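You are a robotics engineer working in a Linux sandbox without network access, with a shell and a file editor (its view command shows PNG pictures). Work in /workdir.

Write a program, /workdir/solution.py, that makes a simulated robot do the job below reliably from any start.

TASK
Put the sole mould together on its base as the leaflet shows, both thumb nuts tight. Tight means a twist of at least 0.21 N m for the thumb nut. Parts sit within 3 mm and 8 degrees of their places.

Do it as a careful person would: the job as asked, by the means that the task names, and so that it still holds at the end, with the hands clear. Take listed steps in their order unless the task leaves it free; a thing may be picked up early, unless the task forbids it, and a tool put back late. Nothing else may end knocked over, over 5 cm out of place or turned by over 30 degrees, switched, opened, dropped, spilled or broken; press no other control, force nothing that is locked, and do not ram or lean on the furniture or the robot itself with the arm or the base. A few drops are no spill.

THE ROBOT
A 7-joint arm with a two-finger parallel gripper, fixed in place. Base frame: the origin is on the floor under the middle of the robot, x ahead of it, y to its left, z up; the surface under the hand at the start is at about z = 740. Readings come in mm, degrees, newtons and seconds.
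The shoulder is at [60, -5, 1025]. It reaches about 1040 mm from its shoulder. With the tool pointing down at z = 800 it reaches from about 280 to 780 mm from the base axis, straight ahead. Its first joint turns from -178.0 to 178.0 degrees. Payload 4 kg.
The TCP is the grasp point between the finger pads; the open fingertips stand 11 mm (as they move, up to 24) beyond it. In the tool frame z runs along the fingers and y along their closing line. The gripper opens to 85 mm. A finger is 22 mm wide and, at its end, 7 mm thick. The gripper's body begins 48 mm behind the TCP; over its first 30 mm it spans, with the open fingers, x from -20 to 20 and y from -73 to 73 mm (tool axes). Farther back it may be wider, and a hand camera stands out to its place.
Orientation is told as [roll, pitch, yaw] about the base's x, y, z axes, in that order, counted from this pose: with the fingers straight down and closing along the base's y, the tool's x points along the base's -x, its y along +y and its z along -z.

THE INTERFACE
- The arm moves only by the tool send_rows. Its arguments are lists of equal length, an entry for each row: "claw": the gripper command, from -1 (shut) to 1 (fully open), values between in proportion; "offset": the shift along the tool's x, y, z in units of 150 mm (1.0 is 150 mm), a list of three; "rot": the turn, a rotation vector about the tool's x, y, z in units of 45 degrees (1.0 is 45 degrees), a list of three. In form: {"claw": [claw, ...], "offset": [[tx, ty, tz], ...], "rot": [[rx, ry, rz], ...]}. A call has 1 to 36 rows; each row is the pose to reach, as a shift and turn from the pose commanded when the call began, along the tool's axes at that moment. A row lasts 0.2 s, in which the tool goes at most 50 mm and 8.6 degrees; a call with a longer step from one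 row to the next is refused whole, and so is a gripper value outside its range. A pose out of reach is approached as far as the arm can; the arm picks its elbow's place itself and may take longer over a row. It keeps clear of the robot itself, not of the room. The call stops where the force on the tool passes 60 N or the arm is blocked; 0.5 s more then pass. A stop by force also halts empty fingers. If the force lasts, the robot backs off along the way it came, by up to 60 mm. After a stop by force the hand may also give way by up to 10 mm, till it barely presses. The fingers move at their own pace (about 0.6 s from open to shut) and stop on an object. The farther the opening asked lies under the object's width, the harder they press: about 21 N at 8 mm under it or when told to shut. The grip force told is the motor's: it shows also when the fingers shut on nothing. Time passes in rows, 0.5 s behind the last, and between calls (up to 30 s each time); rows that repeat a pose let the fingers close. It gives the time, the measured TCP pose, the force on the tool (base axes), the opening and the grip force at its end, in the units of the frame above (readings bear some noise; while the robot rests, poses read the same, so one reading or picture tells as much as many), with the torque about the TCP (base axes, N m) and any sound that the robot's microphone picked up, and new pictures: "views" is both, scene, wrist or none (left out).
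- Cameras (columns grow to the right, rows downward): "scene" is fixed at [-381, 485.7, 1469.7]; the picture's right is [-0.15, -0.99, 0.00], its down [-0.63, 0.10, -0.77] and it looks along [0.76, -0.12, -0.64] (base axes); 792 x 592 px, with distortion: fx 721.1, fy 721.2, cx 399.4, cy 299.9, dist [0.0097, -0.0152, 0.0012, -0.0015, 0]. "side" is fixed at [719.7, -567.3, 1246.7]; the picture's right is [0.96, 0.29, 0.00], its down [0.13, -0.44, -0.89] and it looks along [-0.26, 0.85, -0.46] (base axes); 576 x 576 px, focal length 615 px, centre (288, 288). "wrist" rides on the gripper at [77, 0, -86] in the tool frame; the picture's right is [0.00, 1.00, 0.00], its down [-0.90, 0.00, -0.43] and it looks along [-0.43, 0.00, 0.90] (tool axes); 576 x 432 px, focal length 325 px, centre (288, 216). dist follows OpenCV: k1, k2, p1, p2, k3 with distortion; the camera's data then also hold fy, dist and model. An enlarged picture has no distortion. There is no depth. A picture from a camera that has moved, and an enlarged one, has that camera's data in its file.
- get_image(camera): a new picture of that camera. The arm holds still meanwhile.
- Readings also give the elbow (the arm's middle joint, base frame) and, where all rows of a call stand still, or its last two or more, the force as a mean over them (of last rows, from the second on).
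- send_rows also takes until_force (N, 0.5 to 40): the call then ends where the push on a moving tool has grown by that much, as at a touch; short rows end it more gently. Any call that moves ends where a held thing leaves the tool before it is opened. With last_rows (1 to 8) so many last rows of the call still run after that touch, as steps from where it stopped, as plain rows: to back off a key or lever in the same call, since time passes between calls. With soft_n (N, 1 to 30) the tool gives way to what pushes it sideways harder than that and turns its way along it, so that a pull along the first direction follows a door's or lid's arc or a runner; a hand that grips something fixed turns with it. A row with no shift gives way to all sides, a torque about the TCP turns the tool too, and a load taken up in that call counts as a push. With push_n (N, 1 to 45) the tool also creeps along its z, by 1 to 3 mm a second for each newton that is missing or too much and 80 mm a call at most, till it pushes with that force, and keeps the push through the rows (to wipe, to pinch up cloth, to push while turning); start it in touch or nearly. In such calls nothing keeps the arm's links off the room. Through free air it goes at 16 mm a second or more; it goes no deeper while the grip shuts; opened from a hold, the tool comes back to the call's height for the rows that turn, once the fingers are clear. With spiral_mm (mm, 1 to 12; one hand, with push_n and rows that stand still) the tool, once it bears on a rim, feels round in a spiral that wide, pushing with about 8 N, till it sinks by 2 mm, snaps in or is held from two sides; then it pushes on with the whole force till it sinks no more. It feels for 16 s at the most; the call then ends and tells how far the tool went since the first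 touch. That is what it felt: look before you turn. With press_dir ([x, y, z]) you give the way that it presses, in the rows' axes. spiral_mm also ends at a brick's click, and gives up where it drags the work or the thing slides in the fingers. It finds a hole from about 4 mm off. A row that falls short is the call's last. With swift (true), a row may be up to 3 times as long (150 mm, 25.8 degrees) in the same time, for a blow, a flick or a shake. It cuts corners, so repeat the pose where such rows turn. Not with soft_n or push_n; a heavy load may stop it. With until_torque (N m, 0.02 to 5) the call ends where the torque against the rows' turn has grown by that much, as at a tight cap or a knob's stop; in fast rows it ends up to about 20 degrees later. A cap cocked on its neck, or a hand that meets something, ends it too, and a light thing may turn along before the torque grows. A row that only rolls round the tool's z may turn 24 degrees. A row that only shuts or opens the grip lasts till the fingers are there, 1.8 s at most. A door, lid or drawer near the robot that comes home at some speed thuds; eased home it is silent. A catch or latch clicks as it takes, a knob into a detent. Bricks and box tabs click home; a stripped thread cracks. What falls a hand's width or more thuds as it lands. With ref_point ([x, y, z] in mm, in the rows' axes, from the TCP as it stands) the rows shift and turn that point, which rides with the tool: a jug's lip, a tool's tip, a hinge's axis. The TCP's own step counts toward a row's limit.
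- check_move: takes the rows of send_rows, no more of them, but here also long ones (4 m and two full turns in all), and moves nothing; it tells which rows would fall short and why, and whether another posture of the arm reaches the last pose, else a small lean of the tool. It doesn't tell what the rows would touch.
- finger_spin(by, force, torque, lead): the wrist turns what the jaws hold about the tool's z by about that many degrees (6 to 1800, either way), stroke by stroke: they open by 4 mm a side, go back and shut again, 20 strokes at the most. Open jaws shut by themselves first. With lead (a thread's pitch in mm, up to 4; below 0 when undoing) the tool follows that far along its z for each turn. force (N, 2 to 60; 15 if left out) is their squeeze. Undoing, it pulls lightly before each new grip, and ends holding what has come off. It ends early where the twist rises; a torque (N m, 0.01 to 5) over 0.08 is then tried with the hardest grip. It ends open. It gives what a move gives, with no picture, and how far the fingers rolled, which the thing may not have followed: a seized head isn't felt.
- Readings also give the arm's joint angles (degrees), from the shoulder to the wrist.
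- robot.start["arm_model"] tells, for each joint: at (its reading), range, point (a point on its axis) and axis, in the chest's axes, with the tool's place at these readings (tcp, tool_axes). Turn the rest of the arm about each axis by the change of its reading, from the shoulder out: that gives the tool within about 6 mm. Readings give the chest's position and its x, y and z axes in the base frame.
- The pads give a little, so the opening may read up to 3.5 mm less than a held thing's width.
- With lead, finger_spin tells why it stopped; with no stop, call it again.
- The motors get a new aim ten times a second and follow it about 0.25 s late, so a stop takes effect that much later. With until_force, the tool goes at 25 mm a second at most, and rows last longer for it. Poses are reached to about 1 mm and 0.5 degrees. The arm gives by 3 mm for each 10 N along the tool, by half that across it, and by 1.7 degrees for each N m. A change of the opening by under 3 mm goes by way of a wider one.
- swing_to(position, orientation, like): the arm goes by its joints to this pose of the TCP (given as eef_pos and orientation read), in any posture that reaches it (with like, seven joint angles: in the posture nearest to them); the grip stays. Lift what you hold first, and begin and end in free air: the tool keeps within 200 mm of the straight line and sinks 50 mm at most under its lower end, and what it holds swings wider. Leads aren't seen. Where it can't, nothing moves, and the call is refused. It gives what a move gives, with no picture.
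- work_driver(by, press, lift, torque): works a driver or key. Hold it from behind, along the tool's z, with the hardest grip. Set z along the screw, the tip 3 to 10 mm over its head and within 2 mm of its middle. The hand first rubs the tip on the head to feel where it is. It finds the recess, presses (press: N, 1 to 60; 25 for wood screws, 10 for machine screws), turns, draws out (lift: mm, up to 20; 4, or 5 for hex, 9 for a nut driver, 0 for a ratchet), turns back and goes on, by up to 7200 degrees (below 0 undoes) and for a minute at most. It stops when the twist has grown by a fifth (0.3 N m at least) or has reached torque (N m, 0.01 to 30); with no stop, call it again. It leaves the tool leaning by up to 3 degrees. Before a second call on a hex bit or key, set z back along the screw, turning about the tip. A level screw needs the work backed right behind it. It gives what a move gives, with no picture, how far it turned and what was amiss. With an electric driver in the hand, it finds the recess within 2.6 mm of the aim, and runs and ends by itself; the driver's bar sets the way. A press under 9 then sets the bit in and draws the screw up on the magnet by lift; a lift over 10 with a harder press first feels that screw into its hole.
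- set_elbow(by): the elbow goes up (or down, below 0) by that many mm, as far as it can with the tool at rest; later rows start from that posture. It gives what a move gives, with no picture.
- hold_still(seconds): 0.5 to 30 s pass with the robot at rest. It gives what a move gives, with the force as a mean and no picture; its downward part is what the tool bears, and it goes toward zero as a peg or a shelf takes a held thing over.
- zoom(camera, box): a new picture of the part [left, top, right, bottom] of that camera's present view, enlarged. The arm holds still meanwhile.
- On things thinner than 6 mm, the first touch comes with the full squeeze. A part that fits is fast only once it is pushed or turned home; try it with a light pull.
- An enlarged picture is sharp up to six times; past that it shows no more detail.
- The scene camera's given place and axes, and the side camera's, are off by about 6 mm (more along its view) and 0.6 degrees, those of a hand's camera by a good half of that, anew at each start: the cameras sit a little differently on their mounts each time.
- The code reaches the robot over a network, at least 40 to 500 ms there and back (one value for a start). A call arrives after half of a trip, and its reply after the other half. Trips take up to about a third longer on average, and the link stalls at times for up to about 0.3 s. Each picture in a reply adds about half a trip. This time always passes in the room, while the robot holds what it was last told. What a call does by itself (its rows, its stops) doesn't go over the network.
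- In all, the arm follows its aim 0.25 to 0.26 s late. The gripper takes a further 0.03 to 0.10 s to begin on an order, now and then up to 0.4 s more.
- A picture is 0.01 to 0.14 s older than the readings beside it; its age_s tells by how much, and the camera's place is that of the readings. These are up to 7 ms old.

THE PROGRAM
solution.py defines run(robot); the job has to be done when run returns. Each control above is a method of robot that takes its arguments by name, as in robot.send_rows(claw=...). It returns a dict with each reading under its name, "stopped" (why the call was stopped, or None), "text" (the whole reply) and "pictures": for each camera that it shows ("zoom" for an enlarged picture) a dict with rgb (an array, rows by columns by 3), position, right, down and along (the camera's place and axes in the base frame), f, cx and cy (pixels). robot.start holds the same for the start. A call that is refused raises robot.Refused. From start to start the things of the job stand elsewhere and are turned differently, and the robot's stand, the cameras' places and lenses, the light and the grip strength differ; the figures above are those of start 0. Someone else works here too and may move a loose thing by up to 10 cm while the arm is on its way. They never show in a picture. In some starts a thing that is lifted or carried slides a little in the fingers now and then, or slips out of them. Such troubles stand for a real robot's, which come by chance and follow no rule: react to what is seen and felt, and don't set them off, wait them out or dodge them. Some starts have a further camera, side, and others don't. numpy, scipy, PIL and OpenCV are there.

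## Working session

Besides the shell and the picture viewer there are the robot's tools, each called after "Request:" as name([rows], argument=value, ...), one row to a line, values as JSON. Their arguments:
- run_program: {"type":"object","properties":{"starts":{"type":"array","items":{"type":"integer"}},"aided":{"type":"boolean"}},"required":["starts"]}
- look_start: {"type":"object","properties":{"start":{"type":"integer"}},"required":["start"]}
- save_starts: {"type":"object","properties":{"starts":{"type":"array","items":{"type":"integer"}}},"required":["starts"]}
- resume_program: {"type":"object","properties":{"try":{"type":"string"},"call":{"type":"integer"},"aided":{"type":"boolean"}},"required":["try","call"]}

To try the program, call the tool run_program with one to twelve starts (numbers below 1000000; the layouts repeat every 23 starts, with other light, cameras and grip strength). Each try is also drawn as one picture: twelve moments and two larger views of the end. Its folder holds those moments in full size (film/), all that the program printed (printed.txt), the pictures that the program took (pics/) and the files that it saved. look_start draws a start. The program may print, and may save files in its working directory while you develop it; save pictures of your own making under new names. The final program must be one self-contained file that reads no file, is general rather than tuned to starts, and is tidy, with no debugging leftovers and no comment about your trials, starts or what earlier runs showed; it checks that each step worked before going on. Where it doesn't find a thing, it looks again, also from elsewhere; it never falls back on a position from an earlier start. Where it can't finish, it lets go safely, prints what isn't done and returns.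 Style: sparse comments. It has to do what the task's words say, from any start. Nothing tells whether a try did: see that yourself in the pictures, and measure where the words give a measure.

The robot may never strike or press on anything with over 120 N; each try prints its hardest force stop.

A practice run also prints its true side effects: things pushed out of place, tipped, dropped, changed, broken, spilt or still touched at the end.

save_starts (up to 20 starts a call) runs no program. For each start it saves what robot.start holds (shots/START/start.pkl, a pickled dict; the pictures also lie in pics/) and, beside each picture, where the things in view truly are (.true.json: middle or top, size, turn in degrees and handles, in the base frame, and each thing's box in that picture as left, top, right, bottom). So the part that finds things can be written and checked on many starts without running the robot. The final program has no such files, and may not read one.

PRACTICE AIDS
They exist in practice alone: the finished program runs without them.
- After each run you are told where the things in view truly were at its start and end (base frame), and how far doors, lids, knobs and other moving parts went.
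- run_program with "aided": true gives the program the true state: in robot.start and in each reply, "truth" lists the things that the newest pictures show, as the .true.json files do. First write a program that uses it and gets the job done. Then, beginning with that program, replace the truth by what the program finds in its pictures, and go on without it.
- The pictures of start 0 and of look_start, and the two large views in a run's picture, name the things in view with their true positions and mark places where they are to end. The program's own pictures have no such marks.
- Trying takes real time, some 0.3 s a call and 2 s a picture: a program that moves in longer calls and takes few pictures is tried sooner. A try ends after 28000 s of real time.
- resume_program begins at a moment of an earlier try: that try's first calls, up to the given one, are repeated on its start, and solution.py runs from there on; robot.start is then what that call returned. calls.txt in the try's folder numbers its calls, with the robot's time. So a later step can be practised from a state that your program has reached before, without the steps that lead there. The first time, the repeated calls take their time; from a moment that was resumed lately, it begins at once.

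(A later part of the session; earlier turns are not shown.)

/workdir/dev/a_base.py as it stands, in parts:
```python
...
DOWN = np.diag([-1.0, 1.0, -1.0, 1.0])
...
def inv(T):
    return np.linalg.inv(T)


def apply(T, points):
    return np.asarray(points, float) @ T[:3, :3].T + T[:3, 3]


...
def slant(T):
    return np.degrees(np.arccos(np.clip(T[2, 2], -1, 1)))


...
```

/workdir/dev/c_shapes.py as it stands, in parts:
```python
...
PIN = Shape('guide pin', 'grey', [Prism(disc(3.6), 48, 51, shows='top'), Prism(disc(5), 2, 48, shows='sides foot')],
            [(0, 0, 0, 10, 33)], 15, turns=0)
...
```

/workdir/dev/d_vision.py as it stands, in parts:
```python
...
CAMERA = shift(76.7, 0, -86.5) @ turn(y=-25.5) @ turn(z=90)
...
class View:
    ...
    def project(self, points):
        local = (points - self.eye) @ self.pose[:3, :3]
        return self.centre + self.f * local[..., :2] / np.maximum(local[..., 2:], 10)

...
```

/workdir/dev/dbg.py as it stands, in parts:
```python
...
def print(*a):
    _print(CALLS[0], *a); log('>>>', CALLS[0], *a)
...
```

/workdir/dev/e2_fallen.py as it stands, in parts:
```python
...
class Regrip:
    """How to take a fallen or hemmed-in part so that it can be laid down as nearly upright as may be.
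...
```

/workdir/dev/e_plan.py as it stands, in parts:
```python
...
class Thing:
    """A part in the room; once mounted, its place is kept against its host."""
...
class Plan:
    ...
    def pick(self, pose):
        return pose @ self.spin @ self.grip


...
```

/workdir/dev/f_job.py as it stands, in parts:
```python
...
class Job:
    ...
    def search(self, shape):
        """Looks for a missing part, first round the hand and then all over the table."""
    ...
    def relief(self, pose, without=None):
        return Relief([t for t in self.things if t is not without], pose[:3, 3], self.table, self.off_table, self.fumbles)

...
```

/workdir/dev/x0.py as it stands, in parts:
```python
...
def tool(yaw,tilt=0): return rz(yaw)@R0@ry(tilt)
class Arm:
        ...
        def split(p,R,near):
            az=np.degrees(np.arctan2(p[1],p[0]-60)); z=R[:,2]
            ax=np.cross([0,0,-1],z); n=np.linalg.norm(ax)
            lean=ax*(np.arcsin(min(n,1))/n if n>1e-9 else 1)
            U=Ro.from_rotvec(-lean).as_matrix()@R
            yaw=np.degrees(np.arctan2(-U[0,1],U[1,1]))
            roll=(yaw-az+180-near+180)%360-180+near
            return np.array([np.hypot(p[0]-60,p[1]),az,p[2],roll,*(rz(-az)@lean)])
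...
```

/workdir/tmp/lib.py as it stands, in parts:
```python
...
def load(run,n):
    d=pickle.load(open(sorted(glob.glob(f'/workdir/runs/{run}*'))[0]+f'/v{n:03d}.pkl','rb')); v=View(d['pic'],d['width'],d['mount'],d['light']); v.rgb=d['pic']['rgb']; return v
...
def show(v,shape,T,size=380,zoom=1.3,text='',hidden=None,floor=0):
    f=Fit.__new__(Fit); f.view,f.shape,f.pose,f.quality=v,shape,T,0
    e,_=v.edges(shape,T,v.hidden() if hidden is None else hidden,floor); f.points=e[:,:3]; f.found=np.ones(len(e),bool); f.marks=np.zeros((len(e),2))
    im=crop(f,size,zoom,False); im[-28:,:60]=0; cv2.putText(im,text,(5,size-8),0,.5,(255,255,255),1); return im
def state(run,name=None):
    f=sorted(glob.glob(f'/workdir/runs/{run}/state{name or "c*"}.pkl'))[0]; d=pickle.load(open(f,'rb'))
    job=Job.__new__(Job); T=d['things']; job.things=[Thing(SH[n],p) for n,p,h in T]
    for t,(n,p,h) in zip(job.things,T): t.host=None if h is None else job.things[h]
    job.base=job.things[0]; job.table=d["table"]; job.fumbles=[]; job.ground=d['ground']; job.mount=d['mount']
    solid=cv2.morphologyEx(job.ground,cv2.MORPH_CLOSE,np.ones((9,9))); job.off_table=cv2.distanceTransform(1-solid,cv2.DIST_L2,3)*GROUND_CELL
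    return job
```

```bash
cd /workdir/runs; awk '$1>=226' 033_start70/log.txt | grep -E "inspect|regrip|grip " | tail -24 | cut -c1-150; sed -n '199,206p;221,227p' 033_start70/joints.txt; awk '$1>=199 && $1<=296' 033_start26/log.txt | grep -E "inspect|regrip|grip |taper|laid" | cut -c1-150;  awk '$1>=142 && $1<=200' 033_start48/log.txt | grep -E "inspect|regrip|grip |taper|laid" | cut -c1-150
cd /workdir/tmp; cat > a3.py <<'EOF'
from lib import *
ims=[]
d=pickle.load(open('/workdir/runs/033_start70/regrip221.pkl','rb'))
for n in (58,59,60,61):
    v=load('033_start70',n); ims.append(show(v,PIN,d['pose'],320,2.2))
job=state('033_start30','f104')
T=None
for n in (42,43,44):
    v=load('033_start30',n); c=v.project(np.array([438,329,755.])).astype(int)
    ims.append(cv2.resize(v.rgb[c[1]-60:c[1]+60,c[0]-60:c[0]+60,::-1],(320,320),interpolation=cv2.INTER_CUBIC))
ims.append(ims[0]*0)
cv2.imwrite('o.png',np.vstack([np.hstack(ims[:4]),np.hstack(ims[4:])]))
EOF
OMP_NUM_THREADS=1 python3 a3.py
```

```text
263 inspect v76 guide pin 0.95 0.96 [555.3 398.7 746.8] [-25.8  96.6   0. ]
266 regrip  guide pin cost 15.0 left 1 w 10 open 28 pick tilt 15 roll 67 put tilt 15
271 grip    err [0.6 0.5 3. ] [-0.1 -0.1 -0. ] F [ 0.7 -1.   4.3] w 0.2 29.5 t 501.8
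286 inspect v84 guide pin 0.94 0.92 [568.1 402.7 746.2] [-26.1  96.5   0. ]
289 regrip  guide pin cost 15.1 left 1 w 10 open 28 pick tilt 15 roll -114 put tilt 15
293 grip    err [0.7 0.1 3. ] [ 0.2 -0.2  0.1] F [0.5 0.9 3.8] w 0.0 25.9 t 548.2
308 inspect v92 guide pin 0.95 0.94 [556.8 399.6 746.5] [-26.8  96.3   0. ]
311 regrip  guide pin cost 16.5 left 1 w 10 open 28 pick tilt 15 roll 67 put tilt 15
315 grip    err [ 0.6 -0.3  2.4] [-0.  -0.1  0.1] F [-0.2  0.1  4.4] w 0.0 26.7 t 591.6
330 inspect v100 guide pin 0.93 0.95 [556.3 400.1 746.7] [-13.4  99.1   0. ]
333 regrip  guide pin cost 16.6 left 1 w 10 open 28 pick tilt 15 roll -121 put tilt 15
337 grip    err [0.4 1.3 2.4] [ 0.1 -0.2 -0.2] F [-0.1  1.3  3.4] w 0.1 26.2 t 638.6
352 inspect v108 guide pin 0.92 0.95 [556.3 400.6 746.6] [-10.8  99.4  -0. ]
355 regrip  guide pin cost 16.7 left 1 w 10 open 28 pick tilt 30 roll 58 put tilt 30
359 grip    err [1.1 0.3 3.5] [-0.3  0.2 -0. ] F [-0.8 -0.9  5.2] w 0.1 29.2 t 681.4
374 inspect v116 guide pin 0.95 0.91 [556.9 400.8 746.8] [-7.7 99.7  0. ]
377 regrip  guide pin cost 18.1 left 1 w 10 open 28 pick tilt 45 roll 57 put tilt 45
382 grip    err [ 1.  -0.1  3. ] [-0.1  0.2 -0. ] F [ 0.6 -0.3  4.9] w 0.2 28.9 t 729.1
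398 inspect v124 guide pin 0.92 0.96 [549.9 401.  746.6] [-7.  99.8  0. ]
401 regrip  guide pin cost 18.2 left 1 w 10 open 28 pick tilt 30 roll 56 put tilt 30
406 grip    err [0.2 0.7 2.8] [-0.3  0.1 -0.1] F [ 0.6 -0.3  4.7] w 0.2 25.8 t 780.3
422 inspect v132 guide pin 0.94 0.91 [559.9 401.7 746.6] [ -2.8 100.   -0. ]
425 regrip  guide pin cost 19.2 left 1 w 10 open 28 pick tilt 0 roll 53 put tilt 0
429 grip    err [-0.2  0.8  1.3] [-0.1  0.1  0. ] F [1.  0.8 3.6] w 0.1 26.2 t 829.1
199 zoom None None None None
200 send_rows [532.4, 403.5, 847.9] [54.1, 73.9, 4.2, 23.4, 24.1, 104.1, 54.5] 27.7 [0.5, -0.2, 1.1]
201 send_rows [532.1, 404.6, 811.3] [54.2, 76.1, 4.0, 25.1, 23.8, 100.7, 52.5] 27.7 [0.4, -0.6, -0.2]
202 send_rows [532.8, 403.5, 772.0] [54.1, 78.8, 3.9, 26.2, 23.5, 97.3, 50.9] 27.7 [0.2, -0.3, 0.0]
203 send_rows [533.8, 404.8, 775.4] [54.2, 78.3, 3.9, 26.6, 23.7, 97.0, 51.2] 0.0 [0.6, 0.4, 2.4]
204 send_rows [533.8, 404.8, 775.5] [54.2, 78.3, 3.9, 26.6, 23.7, 96.9, 51.2] 28.1 [-0.9, 0.7, -0.3]
205 send_rows [532.8, 405.5, 848.8] [54.1, 74.0, 4.2, 22.7, 23.9, 104.4, 54.7] 28.1 [0.0, 0.2, 0.0]
206 send_rows [547.2, 398.0, 912.7] [41.6, 50.1, 6.6, 53.2, -5.4, 77.0, -65.6] 28.1 [-0.6, -0.1, 0.2]
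221 zoom None None None None
222 send_rows [549.7, 397.5, 852.6] [27.2, 56.8, -29.8, 57.2, 26.3, 71.7, 51.5] 27.5 [0.2, 0.1, 0.3]
223 send_rows [549.7, 397.6, 812.0] [27.3, 59.3, -28.8, 59.6, 27.1, 66.9, 50.5] 27.5 [-0.5, -0.4, 0.2]
224 send_rows [550.2, 396.9, 771.6] [27.4, 62.2, -27.8, 61.2, 28.0, 62.5, 49.8] 27.5 [-0.4, 0.7, 0.1]
225 send_rows [549.7, 397.7, 773.4] [27.3, 62.3, -28.0, 60.8, 27.9, 62.9, 50.4] 0.0 [-0.7, -0.4, 3.5]
226 send_rows [549.6, 397.7, 771.3] [27.3, 62.4, -28.0, 60.9, 27.9, 62.7, 50.4] 27.9 [-0.2, -0.5, 0.2]
227 send_rows [549.8, 398.6, 851.6] [27.4, 56.9, -29.4, 56.9, 25.7, 71.8, 52.2] 27.9 [0.6, -0.5, -0.4]
213 inspect v53 guide pin 0.96 0.96 [500.  382.5 747.1] [ 71.3 -70.1  -0. ]
216 taper   -0.7668141
216 regrip  guide pin cost 7.4 left 0 w 10 open 28 pick tilt 50 roll -87 put tilt 40
235 inspect v61 guide pin 0.96 0.95 [500.1 382.3 746.8] [ 71.7 -69.7  -0. ]
238 taper   -0.8571625
238 regrip  guide pin cost 7.0 left 0 w 10 open 28 pick tilt 35 roll 94 put tilt 55
242 grip    err [ 0.5 -0.8  0.5] [0.1 0.2 0. ] F [0.1 0.4 0. ] w 9.5 28.7 t 478.2
246 laid    err [ 1.1 -0.1  3.1] [-0.  -0.1 -0.1] F [0.2 0.  0.4] w 9.5 28.7 t 493.5
255 grip    err [ 0.6 -0.3  0.2] [ 0.2  0.3 -0. ] F [0.6 0.9 3.2] w 9.9 17.8 t 508.8
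272 grip    err [-0.2  0.1  0.1] [ 0.2 -0.1 -0.1] F [ 0.  -0.7 -0.1] w 9.8 18.2 t 543.2
288 inspect v73 guide pin 0.93 0.95 [488.3 362.2 746.1] [-51.4  85.8   0. ]
291 taper   0.75328624
291 regrip  guide pin cost 13.2 left 1 w 10 open 28 pick tilt 0 roll 81 put tilt 0
295 grip    err [-0.5  0.4  4.8] [-0.1  0.  -0.2] F [-0.1 -0.8  6.5] w 0.0 21.1 t 592.1
157 inspect v40 guide pin 0.86 0.86 [592.2 282.  746.7] [ 4.7 99.9 -0. ]
160 taper   1.0668402
160 regrip  guide pin cost 7.3 left 0 w 10 open 28 pick tilt 35 roll 59 put tilt 55
164 grip    err [-0.2  0.6  0.3] [-0.1  0.  -0.1] F [-0.2 -0.2 -0.8] w 9.8 23.7 t 297.9
168 laid    err [0.8 0.4 1.8] [-0.  0.  0.] F [-0.1 -0.3  0.9] w 9.8 23.9 t 311.3
177 grip    err [-0.1 -0.5  0. ] [ 0.   0.1 -0.1] F [0.2 0.4 0. ] w 9.8 7.7 t 325.6
194 grip    err [-0.1  0.3 -0.3] [-0.1  0.  -0.1] F [ 0.2  0.3 -0.3] w 10.1 14.3 t 358.1
```

View /workdir/tmp/o.png

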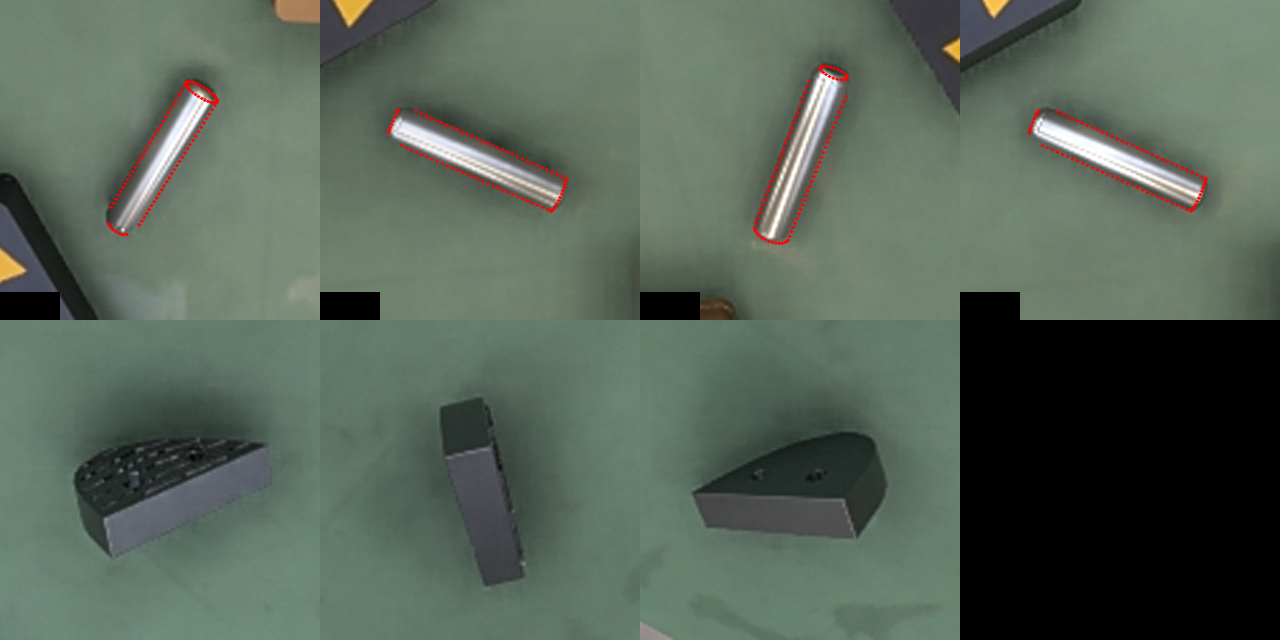

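```bash
cd /workdir/tmp; cat > a4.py <<'EOF'
from lib import *
for run,n,st in (('033_start70',199,'f190'),('033_start70',221,'f212'),('033_start26',291,'f282'),('033_start26',216,'f207'),('033_start48',160,'f150')):
    d=pickle.load(open(f'/workdir/runs/{run}/regrip{n}.pkl','rb')); job=state(run,st)
    t=Thing(PIN,d['pose'],fallen=True); job.things.append(t)
    p=Regrip(PIN,t.pose,job.relief(t.pose),job.relief(t.pose,t)); T=p.pick(t.pose)
    tip=apply(T,[[x,0,24.3] for x in (-11,0,11)])
    print(run,n,apply(t.pose,PIN.middle),'table',job.table,'cost',p.cost,p.left,T[:3,3],slant(T@DOWN),'tips',tip[:,2],'along',apply(inv(t.pose),tip)[:,2])
EOF
OMP_NUM_THREADS=1 python3 a4.py; grep -h "mount" /workdir/runs/033*/log.txt | cut -c1-120; awk '$1>=216 && $1<=221' /workdir/runs/033_start26/joints.txt
```

```text
033_start70 199 [535.56 393.94 746.14] table 739.8751335989983 cost 6.65281670846432 0 [533.   403.34 768.63] 34.999993202150684 tips [755.03 748.72 742.41] along [12.3  21.31 30.32]
033_start70 221 [549.95 397.22 746.64] table 739.8751335989983 cost 13.214770239287411 1 [550.08 396.73 768.94] 3.52019892386405e-06 tips [744.64 744.64 744.64] along [14. 25. 36.]
033_start26 291 [488.3  362.17 746.1 ] table 739.7151898571145 cost 13.214770713184706 1 [488.55 361.74 768.39] 2.0222003246412888e-05 tips [744.09 744.09 744.09] along [14. 25. 36.]
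033_start26 216 [499.96 382.52 747.1 ] table 739.7151898571145 cost 7.36302961110653 0 [489.79 392.5  767.31] 49.99996761429629 tips [743.27 751.69 760.12] along [28.21 21.14 14.07]
033_start48 160 [592.23 281.99 746.71] table 740.2168898721691 cost 7.258254746781644 0 [592.68 291.73 769.19] 35.00000758258262 tips [755.6  749.29 742.98] along [12.3  21.31 30.32]
 36 mount   8 [-0.71, -0.57, -9.11, -0.13, -0.37, -0.04] [352.4 496.9 740.3] -45.89 0.32
 33 mount   8 [1.63, -1.73, 1.89, -0.66, 0.05, 0.25] [389.8 539.5 739.7] 127.68 0.27
 33 mount   8 [-0.15, 4.17, 1.55, 0.05, -0.24, -0.13] [554.4 235.5 740.2] -26.9 0.31
 33 mount   8 [2.08, -0.62, -4.56, -0.03, -0.04, -0.03] [364.2 502.2 739.9] 0.18 0.3
 35 mount   9 [-3.56, -4.83, 2.35, -0.2, -0.2, 0.02] [465.9 316.3 739.8] -40.16 0.38
 32 mount   8 [-2.28, -3.07, -3.4, 0.01, 0.18, 0.16] [552.5 427.2 740.2] 111.31 0.28
 32 mount   7 [0.7, -1.43, 5.86, -0.05, 0.4, -0.26] [409.3 524.4 740.2] 134.73 0.19
 32 mount   7 [-1.19, -1.87, -11.03, 0.2, 0.16, 0.03] [483.4 537.6 739.9] -22.49 0.3
216 zoom None None None None
217 send_rows [490.5, 392.9, 840.0] [88.8, 71.2, 57.2, 67.9, -4.1, 67.1, -98.4] 27.8 [0.1, -0.2, -0.2]
218 set_elbow [490.7, 393.0, 840.0] [70.1, 60.9, 11.2, 66.9, 38.8, 74.9, -125.5] 27.8 [0.2, -0.6, 0.1]
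219 send_rows [490.6, 392.6, 806.8] [70.3, 64.1, 11.6, 66.9, 38.6, 72.6, -127.5] 27.8 [-0.3, 0.1, -0.1]
220 send_rows [490.6, 392.0, 779.5] [70.3, 66.6, 11.8, 66.8, 38.4, 70.6, -129.1] 27.8 [-0.5, 0.4, -0.1]
221 send_rows [490.4, 393.1, 840.2] [70.5, 61.0, 12.2, 66.9, 38.0, 74.6, -125.1] 27.8 [-0.3, -0.5, 0.3]
```

```bash
cd /workdir/tmp; cat > a5.py <<'EOF'
from lib import *
np.set_printoptions(precision=1)
for run in sorted(glob.glob('/workdir/runs/033*')):
    print(run[-8:],*[pickle.load(open(f,'rb'))['arm']['bias'] for f in sorted(glob.glob(run+'/state*.pkl'),key=lambda f:__import__('os').path.getmtime(f))[:14:2]])
EOF
OMP_NUM_THREADS=1 python3 a5.py
```

```text
_start12 [-0.  -0.7 -1. ] [ 0.3 -0.4 -0.8] [ 0.2 -0.6 -0.8] [ 0.6 -0.5 -0.9] [ 0.3 -0.3 -0.6] [ 0.1 -0.4 -0.9] [ 0.8 -0.9 -0.8]
_start26 [-0.6  0.1 -0.6] [-1. -0.  0.] [-0.6 -0.2 -0.4] [-0.9 -0.3 -0.3] [-0.7  0.1 -0.1] [-0.9  0.1 -0.1] [-0.9  0.4 -0.3]
_start28 [ 0.5  0.9 -0.3] [ 0.4  0.8 -0. ] [ 0.5  0.8 -0.3] [ 0.2  0.9 -0.2] [ 0.3  0.9 -0. ] [ 0.6  0.4 -0.3] [ 0.5  0.5 -0.3]
_start30 [ 0.3  1.2 -0.5] [ 0.2  1.1 -0.3] [ 0.1  1.  -0. ] [ 0.3  0.9 -0.2]
_start37 [0.1 1.2 0. ] [ 0.7  0.9 -0.1] [-0.1  0.9 -0.2] [ 0.1  1.  -0.3] [ 0.8  0.8 -0.1] [ 0.1  0.8 -0.2] [0.2 0.8 0.3]
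_start41 [-0.2 -0.6 -0.5] [-0.3 -0.9 -0.2] [-0.3 -1.   0.1] [-0.5 -1.1  0.1] [-0.3 -0.6 -0.2] [-0.3 -0.9 -0. ] [-0.2 -0.8 -0.3]
_start48 [1.  0.6 0.3] [ 1.   0.1 -0.2] [ 0.9 -0.1 -0.2] [0.6 0.1 0.1] [ 0.6  0.3 -0.1] [ 0.9  0.1 -0. ] [ 0.7 -0.1 -0.1]
_start70 [-0.2 -1.1 -2.9] [-0.3  0.  -3. ] [-0.4 -0.1 -3. ] [-0.5  0.  -2.9] [ 0.3 -1.5 -2.8] [ 1.  -1.6 -2.9] [ 0.8 -1.7 -2.6]
```

```bash
cd /workdir/tmp; cat > a6.py <<'EOF'
from lib import *
import json,ast,re
for run in sorted(glob.glob('/workdir/runs/033*')):
    L=[l for l in open(run+'/joints.txt')]; pos={}
    last=None
    for l in L:
        n=int(l.split()[0]); m=re.search(r'\[[^\]]*\]',l)
        if m and l.split()[1] in('send_rows','set_elbow'): last=ast.literal_eval(m.group())
        elif l.split()[1]=='get_image': pos[n]=last
    A=[];b=[]
    for n,p in pos.items():
        try: d=json.load(open(f'{run}/pics/{n:03d}_wrist.json'))
        except Exception: continue
        T=np.eye(4); T[:3]=np.c_[d['right'],d['down'],d['along'],d['position']]; tool=T@inv(CAMERA)
        A.append(np.c_[tool[:3,:3],np.eye(3)]); b.append(tool[:3,3]-p)
    A=np.vstack(A); b=np.concatenate(b); x=np.linalg.lstsq(A,b,rcond=None)[0]
    print(run[-8:],len(b)//3,'tool',x[:3],'base',x[3:],'res',(A@x-b).std().round(2),'f',d['f'])
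EOF
OMP_NUM_THREADS=1 python3 a6.py; awk '$1>=292 && $1<=296' /workdir/runs/033_start26/joints.txt
```

```text
_start12 14 tool [ 117.03  -68.8  -109.25] base [  57.07  -68.96 -118.66] res 163.05 f 324.9
_start26 25 tool [ 12.53 -46.29 474.65] base [   3.41 -126.57  469.09] res 167.72 f 324.9
_start28 14 tool [ 25.22  -7.15 313.82] base [-117.28  -33.25  289.44] res 165.63 f 324.9
_start30 22 tool [-112.79  -69.89  557.29] base [  0.08  -1.68 535.58] res 172.07 f 324.9
_start37 18 tool [ 11.53 -65.37 387.36] base [-29.12   7.75 375.34] res 172.19 f 324.9
_start41 14 tool [ 17.21 -15.96 227.39] base [-17.58 -43.15 223.63] res 177.79 f 324.9
_start48 20 tool [-17.35 -35.59  55.77] base [ 20.95 -36.21  56.02] res 151.73 f 324.9
_start70 32 tool [ 42.06 -27.6  210.85] base [-38.75 -45.04 186.3 ] res 120.46 f 324.9
292 send_rows [489.4, 360.9, 849.3] [28.1, 46.8, -22.1, 76.9, 18.5, 60.0, 67.5] 28.3 [-1.2, -0.7, 0.1]
293 send_rows [489.6, 361.5, 807.8] [28.6, 50.0, -21.1, 78.9, 19.7, 54.8, 66.4] 28.3 [-0.4, 0.4, 0.3]
294 send_rows [488.0, 360.9, 768.3] [29.2, 53.2, -20.0, 80.6, 21.0, 49.9, 65.3] 28.3 [-0.3, 0.3, 0.1]
295 send_rows [488.6, 361.8, 773.5] [29.1, 52.8, -20.3, 80.4, 21.0, 50.4, 65.8] 0.0 [-0.1, -0.8, 6.5]
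296 send_rows [488.6, 361.7, 773.5] [29.1, 52.9, -20.3, 80.2, 20.9, 50.7, 65.9] 27.7 [0.7, -0.5, -0.3]
```

```bash
cd /workdir/tmp; cat > a6.py <<'EOF'
from lib import *
import json,ast,re
for run in sorted(glob.glob('/workdir/runs/033*')):
    last=None;k=0;A=[];b=[]
    for l in open(run+'/joints.txt'):
        w=l.split(); m=re.search(r'\[[^\]]*\]',l)
        if m and w[1] in('send_rows','set_elbow'): last=ast.literal_eval(m.group())
        elif w[1] in('get_image','zoom'):
            d=pickle.load(open(f'{run}/v{k:03d}.pkl','rb'))['pic']; k+=1
            T=np.eye(4); T[:3]=np.c_[d['right'],d['down'],d['along'],d['position']]; tool=T@inv(CAMERA)
            A.append(np.c_[tool[:3,:3],np.eye(3)]); b.append(tool[:3,3]-last)
    A=np.vstack(A); b=np.concatenate(b); x=np.linalg.lstsq(A,b,rcond=None)[0]
    print(run[-8:],len(b)//3,'tool',x[:3],'base',x[3:],'res',(A@x-b).std().round(2),'f',d['f'])
EOF
OMP_NUM_THREADS=1 python3 a6.py
```

```text
_start12 88 tool [-0.13  0.01  0.81] base [ 0.35 -0.61  0.07] res 0.24 f 324.9
_start26 129 tool [ 0.09 -0.02  0.38] base [-0.74  0.06  0.2 ] res 0.22 f 324.9
_start28 99 tool [ 0.13 -0.02  0.24] base [0.33 0.81 0.12] res 0.19 f 324.9
_start30 67 tool [ 0.14 -0.06  0.5 ] base [0.2  0.97 0.33] res 0.26 f 324.9
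_start37 93 tool [ 0.13 -0.05  0.37] base [0.27 0.86 0.31] res 0.19 f 324.9
_start41 76 tool [ 0.13 -0.03  0.26] base [-0.2  -0.92  0.18] res 0.21 f 324.9
_start48 102 tool [ 0.13 -0.08  0.26] base [0.84 0.08 0.15] res 0.2 f 324.9
_start70 135 tool [-1.12 -0.09  3.03] base [ 0.46 -0.59  0.15] res 0.21 f 1389.6
```

```bash
cd /workdir/runs; awk '($1>=375 && $1<=430) || (/^>>>/ && $2>375)' 033_start48/log.txt | grep -v track | cut -c1-170 | head -30; echo; awk '($1>=125 && $1<=175)' 033_start28/log.txt | grep -v track | cut -c1-170 | head; echo;  awk '($1>=76 && $1<=100)' 033_start37/log.txt | grep -v track | cut -c1-170 | head -8
```

```text
375 placed  v79 washer q0.77 u0.83 s1.00 [-0.1  0.2 -0.1 -0.1 -0.1 -0. ]
375 plan    cost 0.39 w28 tilt 0 lean 0 open 44 
377 seen    v80 thumb nut [-0.1 -0.   0. ] [ -2.4 550.3 740.2]
380 grip    err [ 0.2  0.1 -0.4] [ 0.2  0.2 -0. ] F [ 0.9  0.1 -0.8] w 26.9 5.7 t 703.0
382 held    v81 thumb nut q0.96 u0.95 s0.55 [ 0.1 -1.1  0.9 -0.9 -0.6 -0. ] F [ 0.1  0.  -0.7] [-2. -1.  3.] w 26.9
386 down    err [-0.1  0.   0.1] [ 0.2 -0.1 -0. ] F [ 0.1  0.9 -1.1] w 25.7 2.8 t 716.2 [0. 0.]
392 placed  v82 thumb nut q0.35 u0.41 s0.81 [-0.5 -1.6  1.   0.8 -0.3 -0. ]
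394 placed  v83 thumb nut q0.19 u0.24 s0.81 [-0.6 -0.2 -1.4  0.  -0.  -0. ]
396 placed  v84 thumb nut q0.17 u0.26 s0.81 [ 1.1 -0.1 -0.1  0.2  0.3  0. ]
>>> 396 Trying again: the thumb nut is not in its seat.
399 placed  v85 thumb nut q0.19 u0.22 s0.81 [ 0.9  0.  -0.4  0.1  0.1  0. ]
405 found   v88 thumb nut 0.78 [479.9 445.9 813.7] 43 0.15 [495.6 280.  770.9] 70 0.00 [452.2 291.3 742.4] 122
411 inspect v91 thumb nut 0.82 0.79 [479.7 446.3 814.1] [-45.2 -53.7  71.2]
411 regrip  thumb nut cost 3.8 left 0 w 28 open 46 pick tilt 25 roll 0 put tilt 20
415 grip    err [-0.6  0.   0.3] [-0.1  0.   0.2] F [-0.8  0.5  1.3] w 26.0 23.8 t 771.8
415 setdown 0.1 6 [537.3 346.8 740.2] 590 119
418 laid    err [-0.3  0.4 -0.6] [ 0.1 -0.1  0. ] F [ 1.1 -0.4  0.5] w 26.0 24.1 t 780.9
421 plan    cost 0.39 w28 tilt 0 lean 0 open 44 
425 seen    v92 thumb nut [-0.7 -0.3 -6. ] [537.4 346.  740.2]
428 grip    err [-0.6 -0.2  0. ] [-0.2 -0.   0.2] F [0.7 0.3 0.3] w 26.2 4.0 t 799.1
430 held    v93 thumb nut q0.93 u0.94 s0.55 [-0.7 -0.4  0.8 -1.1  0.2  0. ] F [ 0.3  0.2 -0.7] [ 0.  2. -2.] w 26.3
>>> 487 Not done: tightening the thumb nuts.
>>> 487 end 1961

133 found   v34 size plug 0.55 [472.2 197.3 749.8] 14 0.00 [611.3   7.3 745.9] 90
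139 inspect v37 size plug 0.53 0.51 0.59 [471.  199.3 749.7] [-3.3 -5.1 99.8]
148 ink     0.0
148 regrip  size plug cost 22.3 left 1 w 11.8 open 19.8 pick tilt 35 roll -129 put tilt 55
152 grip    err [-0.5  0.2  0.2] [ 0.1  0.1 -0.1] F [0.6 0.  0.4] w 11.4 21.6 t 272.4
152 setdown 4.2 6 [517.6 107.9 746. ] 470 -92
156 laid    err [0.3 0.7 0.5] [ 0.2  0.2 -0.1] F [ 0.4 -0.2  0.4] w 11.4 22.2 t 285.3
167 inspect v45 size plug 0.95 0.95 [519.5  96.6 746.5] [-20.3  95.5  21.7]
167 regrip  size plug cost 13.8 left 1 w 11.8 open 29.8 pick tilt 8 roll 90 put tilt 5
171 grip    err [-0.2  0.3 -0.3] [ 0.   0.2 -0.1] F [-1.  -0.3 -0.4] w 11.8 21.2 t 310.2

 76 seen    v26 heel insert [-0.2 -0.4  0.2] [240.5 284.  739.8]
 79 grip    err [-0.4 -0.6  1.8] [ 0.1 -0.2  0.1] F [1.  0.3 0. ] w 34.8 0.1 t 149.9
 88 found   v29 heel insert 0.99 [271.5 214.2 745.7] 0
 95 inspect v32 heel insert 0.97 0.91 0.22 0.19 [271.7 214.1 745.7] [ -0.1  -0.  100. ]
 95 plan    cost 1.07 w38.4 tilt 0 lean 0 open 54.4 
 97 seen    v33 heel insert [-0.  -0.   0.1] [269.  214.4 739.8]
100 grip    err [-0.5 -0.4  0.4] [ 0.1 -0.1 -0. ] F [ 0.8  1.  -0.3] w 38.2 10.8 t 191.7
```

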